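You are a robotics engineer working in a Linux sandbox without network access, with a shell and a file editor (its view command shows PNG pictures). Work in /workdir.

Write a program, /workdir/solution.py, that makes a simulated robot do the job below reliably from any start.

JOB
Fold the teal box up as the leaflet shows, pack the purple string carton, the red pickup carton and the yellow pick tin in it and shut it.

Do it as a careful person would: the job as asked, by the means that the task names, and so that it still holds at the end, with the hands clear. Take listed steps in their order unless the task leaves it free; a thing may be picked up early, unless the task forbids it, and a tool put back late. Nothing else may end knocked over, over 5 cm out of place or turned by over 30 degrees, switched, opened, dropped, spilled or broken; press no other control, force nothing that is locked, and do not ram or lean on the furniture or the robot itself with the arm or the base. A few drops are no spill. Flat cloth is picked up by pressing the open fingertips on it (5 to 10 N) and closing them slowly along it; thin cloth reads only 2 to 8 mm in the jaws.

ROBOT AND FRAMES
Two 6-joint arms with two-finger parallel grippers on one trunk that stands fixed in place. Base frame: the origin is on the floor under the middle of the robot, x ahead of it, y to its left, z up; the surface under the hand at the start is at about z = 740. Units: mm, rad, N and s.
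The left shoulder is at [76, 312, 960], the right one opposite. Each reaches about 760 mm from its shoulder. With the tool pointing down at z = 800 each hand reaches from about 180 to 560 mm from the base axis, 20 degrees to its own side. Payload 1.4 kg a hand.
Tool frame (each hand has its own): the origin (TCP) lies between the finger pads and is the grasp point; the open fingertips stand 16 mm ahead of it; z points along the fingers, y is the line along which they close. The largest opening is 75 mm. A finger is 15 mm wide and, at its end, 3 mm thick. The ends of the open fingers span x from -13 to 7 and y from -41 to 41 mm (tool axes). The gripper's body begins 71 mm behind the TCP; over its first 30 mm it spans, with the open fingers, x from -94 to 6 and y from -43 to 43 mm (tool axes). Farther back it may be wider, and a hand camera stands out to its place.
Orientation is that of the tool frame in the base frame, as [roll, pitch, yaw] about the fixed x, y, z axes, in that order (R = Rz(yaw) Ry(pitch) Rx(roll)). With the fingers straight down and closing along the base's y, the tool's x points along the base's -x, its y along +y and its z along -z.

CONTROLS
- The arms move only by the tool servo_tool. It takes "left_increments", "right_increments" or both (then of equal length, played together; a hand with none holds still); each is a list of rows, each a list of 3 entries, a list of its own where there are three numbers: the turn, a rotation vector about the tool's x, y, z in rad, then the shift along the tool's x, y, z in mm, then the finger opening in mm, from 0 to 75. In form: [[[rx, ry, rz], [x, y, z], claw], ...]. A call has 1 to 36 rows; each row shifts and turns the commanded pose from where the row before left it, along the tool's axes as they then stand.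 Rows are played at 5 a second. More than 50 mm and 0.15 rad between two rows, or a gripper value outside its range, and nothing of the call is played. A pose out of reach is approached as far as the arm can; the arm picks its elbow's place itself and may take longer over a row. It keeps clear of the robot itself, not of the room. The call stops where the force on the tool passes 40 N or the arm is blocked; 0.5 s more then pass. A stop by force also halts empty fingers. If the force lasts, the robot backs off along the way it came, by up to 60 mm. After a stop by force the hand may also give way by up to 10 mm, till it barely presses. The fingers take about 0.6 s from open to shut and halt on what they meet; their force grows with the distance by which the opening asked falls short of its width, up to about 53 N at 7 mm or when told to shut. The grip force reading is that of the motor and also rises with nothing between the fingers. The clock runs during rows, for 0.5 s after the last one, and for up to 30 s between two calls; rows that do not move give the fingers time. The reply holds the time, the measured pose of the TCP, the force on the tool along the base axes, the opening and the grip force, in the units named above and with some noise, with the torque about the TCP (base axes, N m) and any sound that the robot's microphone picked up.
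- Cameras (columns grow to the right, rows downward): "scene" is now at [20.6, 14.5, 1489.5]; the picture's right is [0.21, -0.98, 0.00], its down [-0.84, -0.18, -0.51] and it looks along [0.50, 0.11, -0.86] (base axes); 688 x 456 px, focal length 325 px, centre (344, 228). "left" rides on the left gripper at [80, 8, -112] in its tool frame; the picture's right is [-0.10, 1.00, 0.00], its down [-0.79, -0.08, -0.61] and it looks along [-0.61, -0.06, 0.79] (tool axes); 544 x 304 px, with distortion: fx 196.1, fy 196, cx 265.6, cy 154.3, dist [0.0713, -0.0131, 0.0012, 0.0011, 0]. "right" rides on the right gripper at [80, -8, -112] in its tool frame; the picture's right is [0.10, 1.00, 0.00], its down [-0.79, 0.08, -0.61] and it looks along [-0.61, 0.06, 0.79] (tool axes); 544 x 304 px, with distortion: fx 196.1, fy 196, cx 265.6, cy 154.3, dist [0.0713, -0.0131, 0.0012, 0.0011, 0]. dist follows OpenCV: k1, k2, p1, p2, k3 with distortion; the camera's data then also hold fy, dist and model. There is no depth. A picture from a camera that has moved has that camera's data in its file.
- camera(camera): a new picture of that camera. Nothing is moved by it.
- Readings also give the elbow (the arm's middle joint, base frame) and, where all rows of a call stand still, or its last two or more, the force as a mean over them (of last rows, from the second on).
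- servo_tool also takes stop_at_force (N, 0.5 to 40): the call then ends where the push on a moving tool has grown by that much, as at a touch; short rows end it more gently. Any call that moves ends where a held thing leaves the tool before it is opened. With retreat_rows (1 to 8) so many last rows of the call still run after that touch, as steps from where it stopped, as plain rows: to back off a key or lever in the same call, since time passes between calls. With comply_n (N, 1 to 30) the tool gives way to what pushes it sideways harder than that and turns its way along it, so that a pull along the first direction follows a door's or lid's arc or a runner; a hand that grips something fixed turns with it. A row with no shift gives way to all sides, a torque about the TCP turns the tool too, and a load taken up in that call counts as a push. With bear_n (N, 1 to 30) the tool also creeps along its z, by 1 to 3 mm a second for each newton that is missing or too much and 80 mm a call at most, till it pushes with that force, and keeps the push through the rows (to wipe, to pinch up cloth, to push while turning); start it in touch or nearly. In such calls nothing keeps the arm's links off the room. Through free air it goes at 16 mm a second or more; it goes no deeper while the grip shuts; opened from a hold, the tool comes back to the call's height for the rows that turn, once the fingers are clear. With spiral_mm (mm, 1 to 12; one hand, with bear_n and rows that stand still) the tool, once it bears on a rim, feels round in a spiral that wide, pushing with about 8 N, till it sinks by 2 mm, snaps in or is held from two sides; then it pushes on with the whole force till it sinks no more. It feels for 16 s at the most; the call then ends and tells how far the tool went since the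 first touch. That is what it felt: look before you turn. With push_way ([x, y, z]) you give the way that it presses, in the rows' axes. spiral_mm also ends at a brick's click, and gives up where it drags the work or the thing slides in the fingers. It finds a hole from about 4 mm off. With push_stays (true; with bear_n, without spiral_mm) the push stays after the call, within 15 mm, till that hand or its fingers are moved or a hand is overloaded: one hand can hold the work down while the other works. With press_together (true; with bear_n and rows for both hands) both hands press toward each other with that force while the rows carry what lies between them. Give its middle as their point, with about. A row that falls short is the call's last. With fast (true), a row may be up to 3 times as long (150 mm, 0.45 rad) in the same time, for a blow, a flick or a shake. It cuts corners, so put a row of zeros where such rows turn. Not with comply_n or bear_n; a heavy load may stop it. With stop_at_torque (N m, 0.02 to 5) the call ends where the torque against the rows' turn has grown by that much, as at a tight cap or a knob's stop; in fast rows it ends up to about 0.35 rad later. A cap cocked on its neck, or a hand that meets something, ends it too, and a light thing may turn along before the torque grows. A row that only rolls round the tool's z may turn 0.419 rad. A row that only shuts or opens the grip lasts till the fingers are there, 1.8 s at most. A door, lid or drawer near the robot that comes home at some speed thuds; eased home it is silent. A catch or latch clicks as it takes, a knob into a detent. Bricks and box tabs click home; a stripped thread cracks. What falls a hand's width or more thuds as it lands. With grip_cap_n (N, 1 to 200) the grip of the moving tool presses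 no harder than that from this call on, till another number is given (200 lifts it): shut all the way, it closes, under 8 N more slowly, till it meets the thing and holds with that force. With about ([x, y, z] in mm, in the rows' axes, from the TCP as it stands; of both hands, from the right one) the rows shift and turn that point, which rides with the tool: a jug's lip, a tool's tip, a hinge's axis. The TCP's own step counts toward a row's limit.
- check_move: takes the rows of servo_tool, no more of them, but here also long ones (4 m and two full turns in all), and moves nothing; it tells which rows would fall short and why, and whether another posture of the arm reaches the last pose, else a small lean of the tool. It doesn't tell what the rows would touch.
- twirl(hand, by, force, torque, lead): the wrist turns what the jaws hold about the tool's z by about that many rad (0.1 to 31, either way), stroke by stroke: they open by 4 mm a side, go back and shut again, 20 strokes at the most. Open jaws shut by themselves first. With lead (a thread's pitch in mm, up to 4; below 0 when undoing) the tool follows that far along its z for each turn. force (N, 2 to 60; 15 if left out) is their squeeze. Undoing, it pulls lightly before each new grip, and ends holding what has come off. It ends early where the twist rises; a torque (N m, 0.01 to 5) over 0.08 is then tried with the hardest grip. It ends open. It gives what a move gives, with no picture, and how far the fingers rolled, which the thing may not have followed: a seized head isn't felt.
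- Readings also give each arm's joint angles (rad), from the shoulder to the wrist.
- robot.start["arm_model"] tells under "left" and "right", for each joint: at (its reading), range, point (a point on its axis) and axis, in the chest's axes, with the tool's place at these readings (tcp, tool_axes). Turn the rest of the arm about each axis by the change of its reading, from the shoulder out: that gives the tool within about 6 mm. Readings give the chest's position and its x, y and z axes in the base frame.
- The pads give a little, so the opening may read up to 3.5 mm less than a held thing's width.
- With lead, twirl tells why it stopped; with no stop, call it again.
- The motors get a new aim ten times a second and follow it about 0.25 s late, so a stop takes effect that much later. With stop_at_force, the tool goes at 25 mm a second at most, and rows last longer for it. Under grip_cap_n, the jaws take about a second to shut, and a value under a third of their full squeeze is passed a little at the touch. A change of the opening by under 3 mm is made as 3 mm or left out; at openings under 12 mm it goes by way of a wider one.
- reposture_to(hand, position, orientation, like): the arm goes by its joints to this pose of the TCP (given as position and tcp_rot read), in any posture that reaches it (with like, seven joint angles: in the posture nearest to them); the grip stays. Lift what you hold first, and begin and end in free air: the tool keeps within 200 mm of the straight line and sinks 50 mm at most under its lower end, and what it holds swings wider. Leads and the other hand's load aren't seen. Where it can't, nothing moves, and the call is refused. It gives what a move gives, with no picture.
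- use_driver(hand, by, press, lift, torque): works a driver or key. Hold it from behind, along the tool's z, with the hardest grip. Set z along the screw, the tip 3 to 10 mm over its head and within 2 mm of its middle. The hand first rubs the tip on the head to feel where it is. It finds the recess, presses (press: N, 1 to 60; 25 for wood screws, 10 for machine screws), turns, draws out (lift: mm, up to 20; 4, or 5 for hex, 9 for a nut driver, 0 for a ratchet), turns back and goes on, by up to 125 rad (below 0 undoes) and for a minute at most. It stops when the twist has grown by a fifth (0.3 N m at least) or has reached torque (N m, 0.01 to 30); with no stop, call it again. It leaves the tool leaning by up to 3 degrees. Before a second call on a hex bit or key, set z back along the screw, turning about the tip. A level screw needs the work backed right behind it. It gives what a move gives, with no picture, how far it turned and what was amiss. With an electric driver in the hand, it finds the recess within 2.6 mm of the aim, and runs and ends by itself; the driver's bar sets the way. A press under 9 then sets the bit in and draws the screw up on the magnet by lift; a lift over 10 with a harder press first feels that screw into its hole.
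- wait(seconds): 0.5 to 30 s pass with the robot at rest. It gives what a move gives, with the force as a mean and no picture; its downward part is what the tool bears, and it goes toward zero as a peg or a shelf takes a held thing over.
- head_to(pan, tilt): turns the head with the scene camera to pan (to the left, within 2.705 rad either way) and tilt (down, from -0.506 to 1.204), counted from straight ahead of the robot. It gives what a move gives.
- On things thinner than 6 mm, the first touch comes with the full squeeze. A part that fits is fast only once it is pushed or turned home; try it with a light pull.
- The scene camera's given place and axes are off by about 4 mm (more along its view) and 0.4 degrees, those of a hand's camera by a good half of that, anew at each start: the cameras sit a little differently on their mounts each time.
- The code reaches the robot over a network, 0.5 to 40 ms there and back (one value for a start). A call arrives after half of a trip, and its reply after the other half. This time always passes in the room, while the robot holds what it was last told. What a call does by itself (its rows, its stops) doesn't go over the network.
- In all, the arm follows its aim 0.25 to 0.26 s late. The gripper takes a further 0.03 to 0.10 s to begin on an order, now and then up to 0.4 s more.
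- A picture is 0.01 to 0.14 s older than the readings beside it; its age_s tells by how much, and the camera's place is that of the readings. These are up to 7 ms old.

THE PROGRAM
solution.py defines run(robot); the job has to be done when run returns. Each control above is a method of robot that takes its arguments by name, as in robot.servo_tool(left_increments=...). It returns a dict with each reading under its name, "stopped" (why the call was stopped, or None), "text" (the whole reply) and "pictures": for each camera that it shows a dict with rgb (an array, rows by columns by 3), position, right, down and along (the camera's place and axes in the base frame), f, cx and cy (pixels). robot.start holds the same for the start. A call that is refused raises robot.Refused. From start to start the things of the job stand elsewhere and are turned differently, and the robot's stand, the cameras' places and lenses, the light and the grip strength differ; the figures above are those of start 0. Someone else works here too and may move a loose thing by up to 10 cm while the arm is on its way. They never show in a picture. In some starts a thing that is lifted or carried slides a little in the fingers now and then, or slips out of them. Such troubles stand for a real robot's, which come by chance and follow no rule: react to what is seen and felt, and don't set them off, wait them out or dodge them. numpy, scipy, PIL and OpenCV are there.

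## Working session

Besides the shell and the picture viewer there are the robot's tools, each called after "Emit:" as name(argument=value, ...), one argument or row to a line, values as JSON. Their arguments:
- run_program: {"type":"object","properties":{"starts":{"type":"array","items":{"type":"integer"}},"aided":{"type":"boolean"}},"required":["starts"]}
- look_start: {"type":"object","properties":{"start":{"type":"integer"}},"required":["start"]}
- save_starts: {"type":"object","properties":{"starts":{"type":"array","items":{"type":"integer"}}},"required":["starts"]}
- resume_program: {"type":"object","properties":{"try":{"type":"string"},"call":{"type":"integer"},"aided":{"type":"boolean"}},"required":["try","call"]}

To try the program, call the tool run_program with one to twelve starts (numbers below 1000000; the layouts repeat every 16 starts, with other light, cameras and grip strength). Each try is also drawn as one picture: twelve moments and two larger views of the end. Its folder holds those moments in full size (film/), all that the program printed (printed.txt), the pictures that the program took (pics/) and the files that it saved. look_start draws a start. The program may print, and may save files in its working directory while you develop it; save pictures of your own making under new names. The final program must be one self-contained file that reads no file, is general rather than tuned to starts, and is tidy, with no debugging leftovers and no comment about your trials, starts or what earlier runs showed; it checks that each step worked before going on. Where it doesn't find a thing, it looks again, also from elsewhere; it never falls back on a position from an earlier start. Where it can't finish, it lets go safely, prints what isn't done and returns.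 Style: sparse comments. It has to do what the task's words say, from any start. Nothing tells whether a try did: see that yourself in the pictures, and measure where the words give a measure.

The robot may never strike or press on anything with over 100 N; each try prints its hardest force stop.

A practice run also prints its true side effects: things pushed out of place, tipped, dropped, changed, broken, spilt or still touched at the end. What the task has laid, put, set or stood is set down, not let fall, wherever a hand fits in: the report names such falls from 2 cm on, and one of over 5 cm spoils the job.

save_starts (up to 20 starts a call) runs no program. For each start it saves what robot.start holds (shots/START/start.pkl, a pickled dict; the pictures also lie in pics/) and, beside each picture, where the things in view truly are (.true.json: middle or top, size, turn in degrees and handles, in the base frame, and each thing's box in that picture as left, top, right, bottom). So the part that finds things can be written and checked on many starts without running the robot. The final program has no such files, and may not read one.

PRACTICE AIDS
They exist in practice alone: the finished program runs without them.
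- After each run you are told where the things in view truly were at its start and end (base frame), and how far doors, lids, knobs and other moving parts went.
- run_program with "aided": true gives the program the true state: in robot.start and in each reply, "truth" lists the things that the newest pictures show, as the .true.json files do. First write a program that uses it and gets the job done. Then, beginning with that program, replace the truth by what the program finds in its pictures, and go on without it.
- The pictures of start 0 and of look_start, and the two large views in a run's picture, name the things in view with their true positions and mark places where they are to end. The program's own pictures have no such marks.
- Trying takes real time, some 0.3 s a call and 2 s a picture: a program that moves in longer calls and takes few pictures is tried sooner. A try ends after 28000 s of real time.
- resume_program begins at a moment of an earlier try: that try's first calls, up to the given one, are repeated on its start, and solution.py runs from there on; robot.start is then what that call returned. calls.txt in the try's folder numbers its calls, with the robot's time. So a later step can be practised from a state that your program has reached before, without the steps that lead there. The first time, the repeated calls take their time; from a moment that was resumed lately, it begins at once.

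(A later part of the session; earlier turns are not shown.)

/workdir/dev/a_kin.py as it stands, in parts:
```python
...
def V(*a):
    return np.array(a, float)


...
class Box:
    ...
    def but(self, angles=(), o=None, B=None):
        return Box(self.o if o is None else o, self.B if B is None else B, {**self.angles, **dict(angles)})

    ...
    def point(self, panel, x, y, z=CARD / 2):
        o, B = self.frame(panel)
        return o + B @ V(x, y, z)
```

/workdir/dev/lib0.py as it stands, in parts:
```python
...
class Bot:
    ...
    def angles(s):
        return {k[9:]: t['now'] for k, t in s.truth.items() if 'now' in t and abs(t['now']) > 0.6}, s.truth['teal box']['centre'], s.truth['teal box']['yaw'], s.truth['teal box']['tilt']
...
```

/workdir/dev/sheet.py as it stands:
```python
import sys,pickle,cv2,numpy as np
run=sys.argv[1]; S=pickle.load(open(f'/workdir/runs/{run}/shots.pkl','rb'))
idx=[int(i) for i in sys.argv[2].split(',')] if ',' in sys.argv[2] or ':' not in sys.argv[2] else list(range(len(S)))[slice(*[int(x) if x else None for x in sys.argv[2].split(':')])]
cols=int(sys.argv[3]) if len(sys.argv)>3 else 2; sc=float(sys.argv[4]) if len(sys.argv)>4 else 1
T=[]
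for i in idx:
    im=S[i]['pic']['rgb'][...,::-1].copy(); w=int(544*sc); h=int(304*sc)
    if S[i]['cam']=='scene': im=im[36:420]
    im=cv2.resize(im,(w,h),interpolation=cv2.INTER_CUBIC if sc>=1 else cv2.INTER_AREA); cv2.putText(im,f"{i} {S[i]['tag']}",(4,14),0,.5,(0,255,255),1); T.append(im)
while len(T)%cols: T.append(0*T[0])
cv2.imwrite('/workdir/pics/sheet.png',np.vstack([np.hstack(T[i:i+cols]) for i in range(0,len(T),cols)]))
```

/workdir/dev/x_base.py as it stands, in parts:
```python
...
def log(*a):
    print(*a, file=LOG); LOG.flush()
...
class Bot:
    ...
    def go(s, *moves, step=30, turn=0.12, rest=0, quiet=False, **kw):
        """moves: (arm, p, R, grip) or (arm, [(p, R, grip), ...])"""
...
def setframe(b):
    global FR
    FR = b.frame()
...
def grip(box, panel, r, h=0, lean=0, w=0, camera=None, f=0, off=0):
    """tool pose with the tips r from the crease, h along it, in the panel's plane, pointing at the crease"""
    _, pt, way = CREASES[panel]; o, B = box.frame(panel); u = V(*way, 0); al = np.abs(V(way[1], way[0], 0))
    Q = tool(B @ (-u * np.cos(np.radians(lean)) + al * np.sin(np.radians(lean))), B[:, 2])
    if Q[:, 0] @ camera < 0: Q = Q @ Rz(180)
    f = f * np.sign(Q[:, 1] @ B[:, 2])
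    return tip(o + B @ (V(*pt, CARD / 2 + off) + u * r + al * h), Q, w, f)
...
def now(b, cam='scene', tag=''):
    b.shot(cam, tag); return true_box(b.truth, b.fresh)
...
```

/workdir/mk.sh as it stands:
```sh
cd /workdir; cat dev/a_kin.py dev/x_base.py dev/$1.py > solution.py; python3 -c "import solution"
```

Emit:
resume_program(
  try="019_start1",
  call=49,
  aided=true,
)

```text
start 1: the program ran to its end; ended at 147 s after 30 calls; force stops 0; side effects: order box inner is still touched; order box left side is still touched; picture: runs/021_start1/film.png
truly, at the start (base frame, mm): teal box middle [424.0, -125.0, 741.0], turned -177.0 degrees; purple string carton middle [483.0, 184.0, 750.0], turned -95.0 degrees; teal box inside top [424.0, -127.0, 743.0], turned -177.0 degrees; red pickup carton middle [396.0, 186.0, 753.0], turned -102.0 degrees; yellow pick tin middle [656.0, 148.0, 749.0], turned -2.0 degrees; teal box right side middle [296.0, -132.0, 741.0], turned to -0.0 degrees (shut 90.0, open 0.0); teal box right front ear middle [290.0, -14.0, 741.0], turned to -0.0 degrees (shut 90.0, open 0.0); teal box right back ear middle [302.0, -249.0, 741.0], turned to 0.0 degrees (shut 90.0, open 0.0); teal box front wall middle [418.0, -7.0, 741.0], turned to -0.0 degrees (shut 90.0, open 0.0); teal box wall top middle [416.0, 23.0, 741.0], turned to -0.0 degrees (shut 90.0, open 0.0); teal box inner wall middle [415.0, 52.0, 741.0], turned to -0.0 degrees (shut 90.0, open 0.0); teal box back wall middle [430.0, -243.0, 741.0], turned to -0.0 degrees (shut 90.0, open 0.0); caddy middle [500.0, 440.0, 756.0], turned -90.0 degrees; teal box right lid wing middle [318.0, -366.0, 741.0], turned to 0.0 degrees (shut 90.0, open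 0.0); teal box left side middle [552.0, -118.0, 741.0], turned to 0.0 degrees (shut 90.0, open 0.0); teal box left front ear middle [546.0, -1.0, 741.0], turned to -0.0 degrees (shut 90.0, open 0.0)
truly, at the end (base frame, mm): teal box middle [379.0, -144.0, 742.0], turned 179.0 degrees; purple string carton middle [483.0, 184.0, 750.0], turned -95.0 degrees; teal box inside top [379.0, -146.0, 743.0], turned 179.0 degrees; red pickup carton middle [396.0, 186.0, 753.0], turned -102.0 degrees; yellow pick tin middle [656.0, 148.0, 749.0], turned -2.0 degrees; teal box inner wall middle [383.0, 25.0, 766.0], turned to 33.6 degrees (shut 90.0, open 0.0); teal box left side middle [484.0, -146.0, 768.0], turned to 82.3 degrees (shut 90.0, open 0.0); teal box wall top middle [382.0, 4.0, 745.0], turned to 12.1 degrees (shut 90.0, open 0.0); teal box front wall middle [382.0, -26.0, 743.0], turned to 2.1 degrees (shut 90.0, open 0.0); teal box left back ear middle [481.0, -264.0, 768.0], turned to 1.1 degrees (shut 90.0, open 0.0); teal box left front ear middle [488.0, -29.0, 769.0], turned to -2.0 degrees (shut 90.0, open 0.0); teal box back wall middle [377.0, -262.0, 742.0], turned to 0.3 degrees (shut 90.0, open 0.0); teal box right front ear middle [254.0, -24.0, 742.0], turned to 0.1 degrees (shut 90.0, open 0.0); teal box left lid wing middle [492.0, -381.0, 742.0], turned to 0.1 degrees (shut 90.0, open 0.0); teal box lid middle [374.0, -375.0, 742.0], turned to -0.0 degrees (shut 90.0, open 0.0); teal box right side middle [251.0, -141.0, 742.0], turned to -0.0 degrees (shut 90.0, open 0.0)
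truly, parts that move: teal box right side turns from 90 (shut) to 0 (open) degrees: -0 at the start, -0 to -0 on the way, -0 at the end; teal box right front ear turns from 90 (shut) to 0 (open) degrees: -0 at the start, -0 to 0.1 on the way, 0.1 at the end; teal box right back ear turns from 90 (shut) to 0 (open) degrees: 0 at the start, 0 to 0 on the way, 0 at the end; teal box front wall turns from 90 (shut) to 0 (open) degrees: -0 at the start, -0.2 to 5 on the way, 2.1 at the end; teal box wall top turns from 90 (shut) to 0 (open) degrees: -0 at the start, -0 to 12.3 on the way, 12.1 at the end; teal box inner wall turns from 90 (shut) to 0 (open) degrees: -0 at the start, -0 to 33.6 on the way, 33.6 at the end; teal box back wall turns from 90 (shut) to 0 (open) degrees: -0 at the start, -0 to 2.3 on the way, 0.3 at the end; teal box right lid wing turns from 90 (shut) to 0 (open) degrees: 0 at the start, 0 to 0 on the way, 0 at the end
```

```bash
cd /workdir; r=$(ls runs | tail -1); cut -c1-200 runs/$r/log.txt; python3 dev/sheet.py $r 1:7 3 .7
```

```text
   [0 scene ] iw=32.4 rbe=1.1? wt=12.3 box [369.0, -149.0, 790.0] -174.0 tilt 35
94 left tip [-18.8 175.6  55.7] err [-5.2 -3.4 -0. ] rot [-0.8  1.4 -1.2] F [ 1.1 -0.5 -1.5] w 4.0  
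   [1 scene ] fw=3.1 iw=30.1 lbe=1.0 rbe=1.1? wt=10.1 box [323.0, -146.0, 762.0] 173.0 tilt 40
[ 324.4 -146.4  760.3] [  2.  -40.   -5.4]
phi 66
98 right tip [79.  -6.8 98.7] err [ 1.  -1.1 -0.5] rot [-0.1 -0.4 -0.2] F [-2.5 -0.7 -0.4] w 74.7  
   [2 right over] fw=3.3 iw=29.9 lbe=1.0 rbe=1.1? wt=10.0 box [323.0, -146.0, 761.0] 173.0 tilt 40
101 right tip [90.4 -5.1 94.2] err [-16.1  -1.7   7.1] rot [-1.   3.9 -0.9] F [-4.9 -0.9  0.9] w 5.3  
   [3 scene pinched] fw=5.0 iw=29.4 lbe=1.0 ls=18.3 rbe=1.1? wt=9.7 box [320.0, -145.0, 758.0] 171.0 tilt 38
(array([121. ,  -2.6,  -0.3]), np.float64(-5.8929632559373))
margin 0.11124637321421327
104 left tip [ 44.9 169.4  32.5] err [ -2.1 -14.6  13.2] rot [-3.6 -0.7 -1.9] F [-2.1 -2.3  4. ] w 2.2  
104 right tip [153.8   3.1  23.8] err [-9.6  3.8  2.2] rot [ 0.6  3.2 -2.1] F [1.9 2.2 1.1] w 2.2  
   [4 scene down] bw=2.3 fw=2.1 iw=30.5 lfe=-1.3 ls=86.6 rbe=1.1? wt=9.9 box [368.0, -156.0, 746.0] 177.0 tilt 2
(array([120.5,  -3.7,  -0.2]), np.float64(-0.10242506442751875))
106 right tip [102.5 -10.   26.8] err [ 0.6 15.7  6.8] rot [ 2.3  0.3 -0. ] F [2.4 4.6 0.8] w 2.2  
   [5 right at 90] bw=2.2 iw=30.3 lfe=-1.3 ls=89.4 l=1.6 rbe=1.1? wt=9.6 box [367.0, -160.0, 749.0] 177.0 tilt 4
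(array([119.9,  -4.3,  -0.1]), np.float64(0.1286801188860598))
   [6 right released] bw=2.0 fw=2.1 iw=30.8 lbe=1.1 ls=51.5 rbe=1.1? wt=10.7 box [370.0, -154.0, 745.0] 177.0 tilt 2
112 right tip [ 98.6 -20.8  25.1] err [0.8 4.8 4.7] rot [1.3 0.6 0.3] F [1.  0.5 1.9] w 1.9  
   [7 right at 100] bw=1.6 fw=2.4 iw=31.3 lbe=1.1 lfe=-2.8 ls=99.8 rbe=1.1? wt=11.2 box [370.0, -152.0, 744.0] 177.0 tilt 2
(array([123.8, -22.7,   0.8]), np.float64(-0.27414721161455435))
   [8 right released] bw=1.3 fw=2.0 iw=31.8 lbe=1.1 ls=61.2 rbe=1.1? wt=11.5 box [370.0, -151.0, 744.0] 177.0 tilt 1
118 right tip [ 97.9 -20.4  25.8] err [3.1 4.4 7.8] rot [ 0.9 -0.3  0.9] F [0.6 0.3 4. ] w 2.2  
   [9 right at 110] bw=0.8 fw=2.8 iw=32.0 lbe=1.1 lfe=-3.6 ls=110.5 rbe=1.1? wt=12.0 box [375.0, -148.0, 743.0] 178.0 tilt 1
(array([126.7, -25.3,   1.3]), np.float64(-0.3325462415133784))
   [10 right released] bw=0.8 fw=2.0 iw=32.8 lbe=1.1 lfe=-1.4 ls=74.1 rbe=1.1? wt=12.1 box [374.0, -148.0, 743.0] 178.0 tilt 1
124 right tip [ 95.6 -21.5  22.4] err [3.7 3.2 7. ] rot [ 0.6 -1.   0.8] F [-0.3 -1.   4.7] w 2.2  
   [11 right at 120] fw=3.4 iw=32.8 lbe=1.1 lfe=-4.6 ls=121.1 rbe=1.1? wt=12.0 box [381.0, -144.0, 742.0] 179.0 tilt 0
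(array([126.1, -27.2,   2.2]), np.float64(-0.3296963067800422))
   [12 right released] fw=2.1 iw=33.6 lbe=1.1 lfe=-2.2 ls=83.4 rbe=1.1? wt=12.1 box [380.0, -144.0, 742.0] 179.0 tilt 0
   [13 right later] fw=2.1 iw=33.6 lbe=1.1 lfe=-2.0 ls=82.3 rbe=1.1? wt=12.1 box [379.0, -144.0, 742.0] 179.0 tilt 0
```

```bash
cd /workdir; tail -2 runs/021_start1/calls.txt | cut -c1-60
cat > dev/e9.py <<'E'
RESUME = '021_start1'
def main(b, robot):
    setframe(b); L, R = b.L, b.R; cam = V(0, -1, 0)
    def pose(a, w=0, dz=0, r=20):
        p, Q, w = grip(m.but({'far': a}), 'far', r, -20, 15, w, cam); return p + V(0, 0, dz), Q, w
    m = now(b, 'right')
    b.go((R, [pose(85, 60)]), rest=3, quiet=True); m = now(b, 'right', 'free')
    for top, wait in ((121, 0), (121, 30), (135, 0), (150, 0), (60, 0)):
        a0 = max(m.angles['far'], 80)
        b.go((R, [pose(a0, 50)]), quiet=True); b.go((R, [pose(a0, 0)]), rest=3, quiet=True)
        b.go((R, [pose(a, 0, -6) for a in np.linspace(a0, max(top, 78), 8)]), rest=2); now(b, 'right', 'at %d' % top)
        if wait: robot.wait(seconds=wait)
        a0 = max(top - 45, 80)
        b.go((R, [pose(a) for a in np.linspace(max(top, 78), a0, 6)] + [pose(a0, 60)]), rest=3, quiet=True); m = now(b, 'right', 'released')
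        if top == 135: robot.wait(seconds=30); robot.wait(seconds=30); m = now(b, 'right', 'later')
E
sh mk.sh e9
```

```text
78 147.3 s wait
79 147.3 s camera
```

Emit:
resume_program(
  try="021_start1",
  call=77,
  aided=true,
)

```text
start 1: the program ran to its end; ended at 269 s after 37 calls; force stops 0; side effects: order box inner is still touched; picture: runs/022_start1/film.png
truly, at the start (base frame, mm): teal box middle [424.0, -125.0, 741.0], turned -177.0 degrees; purple string carton middle [483.0, 184.0, 750.0], turned -95.0 degrees; teal box inside top [424.0, -127.0, 743.0], turned -177.0 degrees; red pickup carton middle [396.0, 186.0, 753.0], turned -102.0 degrees; yellow pick tin middle [656.0, 148.0, 749.0], turned -2.0 degrees; teal box right side middle [296.0, -132.0, 741.0], turned to -0.0 degrees (shut 90.0, open 0.0); teal box right front ear middle [290.0, -14.0, 741.0], turned to -0.0 degrees (shut 90.0, open 0.0); teal box right back ear middle [302.0, -249.0, 741.0], turned to 0.0 degrees (shut 90.0, open 0.0); teal box front wall middle [418.0, -7.0, 741.0], turned to -0.0 degrees (shut 90.0, open 0.0); teal box wall top middle [416.0, 23.0, 741.0], turned to -0.0 degrees (shut 90.0, open 0.0); teal box inner wall middle [415.0, 52.0, 741.0], turned to -0.0 degrees (shut 90.0, open 0.0); teal box back wall middle [430.0, -243.0, 741.0], turned to -0.0 degrees (shut 90.0, open 0.0); caddy middle [500.0, 440.0, 756.0], turned -90.0 degrees; teal box right lid wing middle [318.0, -366.0, 741.0], turned to 0.0 degrees (shut 90.0, open 0.0); teal box left side middle [552.0, -118.0, 741.0], turned to 0.0 degrees (shut 90.0, open 0.0); teal box left front ear middle [546.0, -1.0, 741.0], turned to -0.0 degrees (shut 90.0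, open 0.0)
truly, at the end (base frame, mm): teal box middle [382.0, -144.0, 741.0], turned 179.0 degrees; purple string carton middle [483.0, 184.0, 750.0], turned -95.0 degrees; teal box inside top [382.0, -146.0, 743.0], turned 179.0 degrees; red pickup carton middle [396.0, 186.0, 753.0], turned -102.0 degrees; yellow pick tin middle [656.0, 148.0, 749.0], turned -2.0 degrees; teal box inner wall middle [385.0, 25.0, 765.0], turned to 33.9 degrees (shut 90.0, open 0.0); teal box left side middle [489.0, -145.0, 768.0], turned to 79.4 degrees (shut 90.0, open 0.0); teal box wall top middle [384.0, 4.0, 745.0], turned to 10.6 degrees (shut 90.0, open 0.0); teal box front wall middle [384.0, -26.0, 743.0], turned to 3.2 degrees (shut 90.0, open 0.0); teal box left back ear middle [490.0, -263.0, 767.0], turned to -6.8 degrees (shut 90.0, open 0.0); teal box left front ear middle [494.0, -28.0, 767.0], turned to -6.9 degrees (shut 90.0, open 0.0); teal box back wall middle [380.0, -262.0, 742.0], turned to 0.0 degrees (shut 90.0, open 0.0); teal box right front ear middle [256.0, -25.0, 742.0], turned to 0.0 degrees (shut 90.0, open 0.0); teal box left lid wing middle [497.0, -380.0, 742.0], turned to 0.0 degrees (shut 90.0, open 0.0); teal box right side middle [254.0, -142.0, 741.0], turned to -0.0 degrees (shut 90.0, open 0.0); teal box lid middle [379.0, -375.0, 742.0], turned to -0.0 degrees (shut 90.0, open 0.0)
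truly, parts that move: teal box right side turns from 90 (shut) to 0 (open) degrees: -0 at the start, -0 to -0 on the way, -0 at the end; teal box right front ear turns from 90 (shut) to 0 (open) degrees: -0 at the start, -0 to 0.1 on the way, 0 at the end; teal box right back ear turns from 90 (shut) to 0 (open) degrees: 0 at the start, 0 to 0 on the way, 0 at the end; teal box front wall turns from 90 (shut) to 0 (open) degrees: -0 at the start, -0.2 to 5 on the way, 3.2 at the end; teal box wall top turns from 90 (shut) to 0 (open) degrees: -0 at the start, -0 to 12.3 on the way, 10.6 at the end; teal box inner wall turns from 90 (shut) to 0 (open) degrees: -0 at the start, -0 to 34.5 on the way, 33.9 at the end; teal box back wall turns from 90 (shut) to 0 (open) degrees: -0 at the start, -0.1 to 2.3 on the way, 0 at the end; teal box right lid wing turns from 90 (shut) to 0 (open) degrees: 0 at the start, 0 to 0 on the way, 0 at the end
```

```bash
cd /workdir; r=$(ls runs | tail -1); cut -c1-200 runs/$r/log.txt
```

```text
   [0 right ] fw=2.1 iw=33.6 lbe=1.1 lfe=-2.2 ls=83.4 rbe=1.1? wt=12.1 box [380.0, -144.0, 742.0] 179.0 tilt 0
   [1 right free] fw=2.0 iw=33.7 lbe=1.1 lfe=-1.0 ls=63.8 rbe=1.1? wt=12.1 box [379.0, -144.0, 742.0] 179.0 tilt 0
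134 right tip [ 93.1 -18.9  18.9] err [1.8 1.2 6.2] rot [-0.1 -0.2 -0.4] F [-1.8  0.9  6.7] w 1.9  
   [2 right at 121] fw=3.5 iw=33.2 lbe=1.1 lfe=-4.9 ls=121.3 rbe=1.1? wt=11.5 box [380.0, -144.0, 741.0] 179.0 tilt 0
   [3 right released] fw=2.0 iw=33.9 lbe=1.1 lfe=-1.2 ls=66.8 rbe=1.1? wt=11.8 box [380.0, -144.0, 742.0] 179.0 tilt 0
144 right tip [ 92.8 -18.8  18.7] err [1.6 1.3 6. ] rot [ 0.  -0.1 -0.3] F [-1.7  0.3  5. ] w 1.9  
   [4 right at 121] fw=3.4 iw=33.4 lbe=1.1 lfe=-4.7 ls=121.1 rbe=1.1? wt=11.4 box [381.0, -144.0, 741.0] 179.0 tilt 0
   [5 right released] fw=2.0 iw=34.0 lbe=1.0 lfe=-1.4 ls=71.9 rbe=1.1? wt=11.6 box [381.0, -144.0, 742.0] 179.0 tilt 0
185 right tip [ 89.4 -18.   14.2] err [1.9 2.  4.5] rot [-0.  -0.5 -0.2] F [2.  0.4 0.3] w 1.9  
   [6 right at 135] fw=3.3 iw=33.5 lbe=-1.3 lfe=-4.5 ls=135.7 rbe=1.1? wt=11.1 box [382.0, -144.0, 741.0] 179.0 tilt 0
   [7 right released] fw=2.0 iw=34.1 lbe=-1.4 lfe=-1.8 ls=76.5 rbe=1.1? wt=11.6 box [381.0, -144.0, 742.0] 179.0 tilt 0
   [8 right later] fw=2.0 iw=34.2 lbe=-1.3 lfe=-1.7 ls=76.3 rbe=1.1? wt=11.7 box [381.0, -143.0, 742.0] 179.0 tilt 0
257 right tip [ 88.  -17.7  12.2] err [3.7 2.3 6.5] rot [ 0.9 -0.3 -0.4] F [-0.7  0.6  7.5] w 3.4  
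   [9 right at 150] fw=2.1 iw=34.5 lbe=-17.3 lfe=-17.6 ls=146.0 rbe=1.1? wt=11.3 box [384.0, -144.0, 742.0] 179.0 tilt 0
   [10 right released] fw=2.9 iw=34.1 lbe=-6.8 lfe=-6.9 ls=81.5 rbe=1.1? wt=10.7 box [382.0, -144.0, 742.0] 179.0 tilt 0
266 right tip [106.7 -19.   22.9] err [1.1 1.1 7.8] rot [-0.1 -0.3 -0.2] F [-4.1 -0.7  3.4] w 1.9  
   [11 right at 60] fw=3.0 iw=34.0 lbe=-6.8 lfe=-6.9 ls=78.2 rbe=1.1? wt=10.7 box [382.0, -144.0, 741.0] 179.0 tilt 0
   [12 right released] fw=3.2 iw=33.9 lbe=-6.8 lfe=-6.9 ls=79.4 rbe=1.1? wt=10.6 box [382.0, -144.0, 741.0] 179.0 tilt 0
```

```bash
cd /workdir
cat > dev/e9.py <<'E'
RESUME = '021_start1'
def main(b, robot):
    setframe(b); L, R = b.L, b.R; cam = V(0, -1, 0)
    def pose(a, w=0, dz=0, r=20):
        p, Q, w = grip(m.but({'far': a}), 'far', r, -20, 15, w, cam); return p + V(0, 0, dz), Q, w
    def moment(tag):
        r = robot.wait(seconds=1); T = V(*r['right_torque']) + np.cross(R.pose[0] - m.point('base', 101.5, -20), r['right_contact_force']) / 1000
        log(tag, 'M %.2f' % T[1], r['right_contact_force'])
    m = now(b, 'right')
    b.go((R, [pose(85, 0)]), rest=3, quiet=True)
    for a in (70, 60, 70, 90, 110, 130, 134, 130, 110, 90, 70):
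        b.go((R, [pose(a, 0, -6)]), rest=1, quiet=True, turn=.08); moment(a)
    for top, wait in ((135, 0), (135, 1), (135, 1), (135, 2), (135, 4)):
        a0 = 80
        b.go((R, [pose(a0, 0)]), rest=3, quiet=True)
        b.go((R, [pose(a, 0, -6) for a in np.linspace(a0, max(top, 78), 8)]), rest=2, quiet=True)
        for _ in range(wait): robot.wait(seconds=30)
        b.go((R, [pose(a) for a in np.linspace(max(top, 78), 90, 6)] + [pose(90, 60)]), rest=3, quiet=True); m = now(b, 'right', 'released after %d' % wait)
E
sh mk.sh e9
```

```text
(no output)
```

Emit:
resume_program(
  try="021_start1",
  call=77,
  aided=true,
)

```text
start 1: the program ran to its end; ended at 132 s after 4 calls; force stops 0; side effects: order box inner is still touched; order box left side is still touched; picture: runs/023_start1/film.png
truly, at the start (base frame, mm): teal box middle [424.0, -125.0, 741.0], turned -177.0 degrees; purple string carton middle [483.0, 184.0, 750.0], turned -95.0 degrees; teal box inside top [424.0, -127.0, 743.0], turned -177.0 degrees; red pickup carton middle [396.0, 186.0, 753.0], turned -102.0 degrees; yellow pick tin middle [656.0, 148.0, 749.0], turned -2.0 degrees; teal box right side middle [296.0, -132.0, 741.0], turned to -0.0 degrees (shut 90.0, open 0.0); teal box right front ear middle [290.0, -14.0, 741.0], turned to -0.0 degrees (shut 90.0, open 0.0); teal box right back ear middle [302.0, -249.0, 741.0], turned to 0.0 degrees (shut 90.0, open 0.0); teal box front wall middle [418.0, -7.0, 741.0], turned to -0.0 degrees (shut 90.0, open 0.0); teal box wall top middle [416.0, 23.0, 741.0], turned to -0.0 degrees (shut 90.0, open 0.0); teal box inner wall middle [415.0, 52.0, 741.0], turned to -0.0 degrees (shut 90.0, open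 0.0); teal box back wall middle [430.0, -243.0, 741.0], turned to -0.0 degrees (shut 90.0, open 0.0); caddy middle [500.0, 440.0, 756.0], turned -90.0 degrees; teal box right lid wing middle [318.0, -366.0, 741.0], turned to 0.0 degrees (shut 90.0, open 0.0); teal box left side middle [552.0, -118.0, 741.0], turned to 0.0 degrees (shut 90.0, open 0.0); teal box left front ear middle [546.0, -1.0, 741.0], turned to -0.0 degrees (shut 90.0, open 0.0)
truly, at the end (base frame, mm): teal box middle [385.0, -139.0, 745.0], turned 180.0 degrees; purple string carton middle [483.0, 184.0, 750.0], turned -95.0 degrees; teal box inside top [385.0, -140.0, 746.0], turned 180.0 degrees; red pickup carton middle [396.0, 186.0, 753.0], turned -102.0 degrees; yellow pick tin middle [656.0, 148.0, 749.0], turned -2.0 degrees; teal box inner wall middle [385.0, 29.0, 763.0], turned to 36.3 degrees (shut 90.0, open 0.0); teal box left side middle [495.0, -138.0, 770.0], turned to 71.1 degrees (shut 90.0, open 0.0); teal box wall top middle [385.0, 9.0, 742.0], turned to 13.3 degrees (shut 90.0, open 0.0); teal box front wall middle [385.0, -21.0, 741.0], turned to 2.0 degrees (shut 90.0, open 0.0); teal box left back ear middle [494.0, -256.0, 774.0], turned to 1.1 degrees (shut 90.0, open 0.0); teal box left front ear middle [496.0, -21.0, 765.0], turned to -1.4 degrees (shut 90.0, open 0.0); teal box back wall middle [385.0, -257.0, 748.0], turned to -2.2 degrees (shut 90.0, open 0.0); teal box right front ear middle [257.0, -21.0, 741.0], turned to 0.1 degrees (shut 90.0, open 0.0); teal box left lid wing middle [502.0, -374.0, 746.0], turned to 0.1 degrees (shut 90.0, open 0.0); teal box right side middle [257.0, -138.0, 745.0], turned to -0.0 degrees (shut 90.0, open 0.0); teal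 box lid middle [384.0, -370.0, 746.0], turned to -1.0 degrees (shut 90.0, open 0.0)
truly, parts that move: teal box right side turns from 90 (shut) to 0 (open) degrees: -0 at the start, -0 to -0 on the way, -0 at the end; teal box right front ear turns from 90 (shut) to 0 (open) degrees: -0 at the start, -0 to 0.1 on the way, 0.1 at the end; teal box right back ear turns from 90 (shut) to 0 (open) degrees: 0 at the start, 0 to 0 on the way, 0 at the end; teal box front wall turns from 90 (shut) to 0 (open) degrees: -0 at the start, -0 to 2.2 on the way, 2 at the end; teal box wall top turns from 90 (shut) to 0 (open) degrees: -0 at the start, -0 to 13.7 on the way, 13.3 at the end; teal box inner wall turns from 90 (shut) to 0 (open) degrees: -0 at the start, -0 to 36.3 on the way, 36.3 at the end; teal box back wall turns from 90 (shut) to 0 (open) degrees: -0 at the start, -2.2 to 0.4 on the way, -2.2 at the end; teal box right lid wing turns from 90 (shut) to 0 (open) degrees: 0 at the start, 0 to 0 on the way, 0 at the end
```

```bash
cd /workdir; r=$(ls runs | tail -1); cut -c1-200 runs/$r/log.txt
```

```text
   [0 right ] fw=2.1 iw=33.6 lbe=1.1 lfe=-2.2 ls=83.4 rbe=1.1? wt=12.1 box [380.0, -144.0, 742.0] 179.0 tilt 0
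70 M -0.42 [-8.8, -3.2, 2.8]
!! unreachable right [ 490.3 -169.8  765.4] -0.1260159426008971 [ 0.3  1.5  0.3  1.7  1.2 -1.3]
UNFINISHED 
```

```bash
cd /workdir; sed -i 's/for a in (70, 60, 70, 90, 110, 130, 134, 130, 110, 90, 70):/for a in (80, 90, 110, 130, 134, 130, 110, 90, 80):/' dev/e9.py; sh mk.sh e9
```

```text
(no output)
```

Emit:
resume_program(
  try="021_start1",
  call=77,
  aided=true,
)

```text
start 1: the program ran to its end; ended at 446 s after 48 calls; force stops 0; side effects: order box inner is still touched; picture: runs/024_start1/film.png
truly, at the start (base frame, mm): teal box middle [424.0, -125.0, 741.0], turned -177.0 degrees; purple string carton middle [483.0, 184.0, 750.0], turned -95.0 degrees; teal box inside top [424.0, -127.0, 743.0], turned -177.0 degrees; red pickup carton middle [396.0, 186.0, 753.0], turned -102.0 degrees; yellow pick tin middle [656.0, 148.0, 749.0], turned -2.0 degrees; teal box right side middle [296.0, -132.0, 741.0], turned to -0.0 degrees (shut 90.0, open 0.0); teal box right front ear middle [290.0, -14.0, 741.0], turned to -0.0 degrees (shut 90.0, open 0.0); teal box right back ear middle [302.0, -249.0, 741.0], turned to 0.0 degrees (shut 90.0, open 0.0); teal box front wall middle [418.0, -7.0, 741.0], turned to -0.0 degrees (shut 90.0, open 0.0); teal box wall top middle [416.0, 23.0, 741.0], turned to -0.0 degrees (shut 90.0, open 0.0); teal box inner wall middle [415.0, 52.0, 741.0], turned to -0.0 degrees (shut 90.0, open 0.0); teal box back wall middle [430.0, -243.0, 741.0], turned to -0.0 degrees (shut 90.0, open 0.0); caddy middle [500.0, 440.0, 756.0], turned -90.0 degrees; teal box right lid wing middle [318.0, -366.0, 741.0], turned to 0.0 degrees (shut 90.0, open 0.0); teal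 box left side middle [552.0, -118.0, 741.0], turned to 0.0 degrees (shut 90.0, open 0.0); teal box left front ear middle [546.0, -1.0, 741.0], turned to -0.0 degrees (shut 90.0, open 0.0)
truly, at the end (base frame, mm): teal box middle [390.0, -140.0, 742.0], turned -180.0 degrees; purple string carton middle [483.0, 184.0, 750.0], turned -95.0 degrees; teal box inside top [390.0, -141.0, 743.0], turned -180.0 degrees; red pickup carton middle [396.0, 186.0, 753.0], turned -102.0 degrees; yellow pick tin middle [656.0, 148.0, 749.0], turned -2.0 degrees; teal box inner wall middle [389.0, 29.0, 765.0], turned to 35.6 degrees (shut 90.0, open 0.0); teal box left side middle [495.0, -139.0, 768.0], turned to 81.7 degrees (shut 90.0, open 0.0); teal box wall top middle [389.0, 8.0, 744.0], turned to 10.5 degrees (shut 90.0, open 0.0); teal box front wall middle [389.0, -21.0, 743.0], turned to 2.1 degrees (shut 90.0, open 0.0); teal box left back ear middle [497.0, -257.0, 768.0], turned to -1.3 degrees (shut 90.0, open 0.0); teal box left front ear middle [495.0, -22.0, 768.0], turned to -0.3 degrees (shut 90.0, open 0.0); teal box back wall middle [391.0, -258.0, 742.0], turned to 0.0 degrees (shut 90.0, open 0.0); teal box right front ear middle [261.0, -23.0, 742.0], turned to 0.0 degrees (shut 90.0, open 0.0); teal box left lid wing middle [509.0, -374.0, 742.0], turned to 0.0 degrees (shut 90.0, open 0.0); teal box right side middle [262.0, -140.0, 742.0], turned to -0.0 degrees (shut 90.0, open 0.0); teal box lid middle [391.0, -371.0, 742.0], turned to -0.0 degrees (shut 90.0, open 0.0)
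truly, parts that move: teal box right side turns from 90 (shut) to 0 (open) degrees: -0 at the start, -0 to -0 on the way, -0 at the end; teal box right front ear turns from 90 (shut) to 0 (open) degrees: -0 at the start, -0 to 0.1 on the way, 0 at the end; teal box right back ear turns from 90 (shut) to 0 (open) degrees: 0 at the start, 0 to 0 on the way, 0 at the end; teal box front wall turns from 90 (shut) to 0 (open) degrees: -0 at the start, -0 to 2.2 on the way, 2.1 at the end; teal box wall top turns from 90 (shut) to 0 (open) degrees: -0 at the start, -0 to 13.6 on the way, 10.5 at the end; teal box inner wall turns from 90 (shut) to 0 (open) degrees: -0 at the start, -0 to 36.5 on the way, 35.6 at the end; teal box back wall turns from 90 (shut) to 0 (open) degrees: -0 at the start, -2.1 to 0.4 on the way, 0 at the end; teal box right lid wing turns from 90 (shut) to 0 (open) degrees: 0 at the start, 0 to 0 on the way, 0 at the end
```

```bash
cd /workdir; r=$(ls runs | tail -1); cut -c1-200 runs/$r/log.txt
```

```text
   [0 right ] fw=2.1 iw=33.6 lbe=1.1 lfe=-2.2 ls=83.4 rbe=1.1? wt=12.1 box [380.0, -144.0, 742.0] 179.0 tilt 0
80 M -0.14 [-3.8, -2.6, 3.6]
90 M 0.31 [2.2, -3.6, 5.8]
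110 M 0.25 [-1.2, -2.9, 5.7]
130 M 0.29 [-1.3, -4.0, 5.8]
134 M 0.29 [-1.6, -2.3, 4.7]
130 M -0.06 [-3.9, -2.7, 3.3]
110 M -0.08 [-2.7, -1.1, 4.2]
90 M -0.23 [-3.0, 0.2, 3.1]
80 M -0.24 [-3.2, -1.4, 3.2]
   [1 right released after 0] fw=2.0 iw=35.9 lbe=-1.2 ls=79.4 rbe=1.1? wt=10.6 box [386.0, -138.0, 742.0] 180.0 tilt 0
   [2 right released after 1] fw=2.0 iw=36.0 lbe=-1.3 lfe=-1.0 ls=80.7 rbe=1.1? wt=10.6 box [388.0, -138.0, 742.0] -180.0 tilt 0
   [3 right released after 1] fw=2.1 iw=35.7 lbe=-1.3 ls=81.5 rbe=1.1? wt=10.6 box [388.0, -139.0, 742.0] -180.0 tilt 0
   [4 right released after 2] fw=2.1 iw=35.7 lbe=-1.3 ls=81.8 rbe=1.1? wt=10.5 box [389.0, -139.0, 742.0] -180.0 tilt 0
   [5 right released after 4] fw=2.1 iw=35.6 lbe=-1.3 ls=81.7 rbe=1.1? wt=10.5 box [390.0, -140.0, 742.0] -180.0 tilt 0
```

```bash
cd /workdir && ls -la && ls dev runs
```

```text
total 64
drwxr-xr-x  7 agent agent  4096 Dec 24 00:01 .
drwxr-xr-x 22 root  root   4096 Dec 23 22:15 ..
drwxr-xr-x  2 agent agent  4096 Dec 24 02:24 dev
-rw-r--r--  1 agent agent     0 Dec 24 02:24 log.txt
-rw-r--r--  1 agent agent    98 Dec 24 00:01 mk.sh
drwxr-xr-x  2 agent agent  4096 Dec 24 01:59 pics
drwxr-xr-x 26 agent agent  4096 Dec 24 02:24 runs
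drwxr-xr-x 18 agent agent  4096 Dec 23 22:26 shots
-rw-r--r--  1 agent agent 22610 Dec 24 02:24 solution.py
drwxr-xr-x  3 agent agent  4096 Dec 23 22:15 start0
dev:
a_kin.py
cal0.py
cal1.py
e1.py
e2.py
e3.py
e4.py
e5.py
e6.py
e7.py
e8.py
e9.py
geo.py
kp.py
lib0.py
off.py
sheet.py
vis0.py
x_base.py

runs:
002_start0
003_start12
003_start7
004_start12
005_start12
006_start12
007_start12
008_start12
009_start12
010_start15
011_start12
012_start15
013_start12
014_start1
015_start1
016_start1
017_start1
018_start1
019_start1
020_start1
021_start1
022_start1
023_start1
024_start1
```

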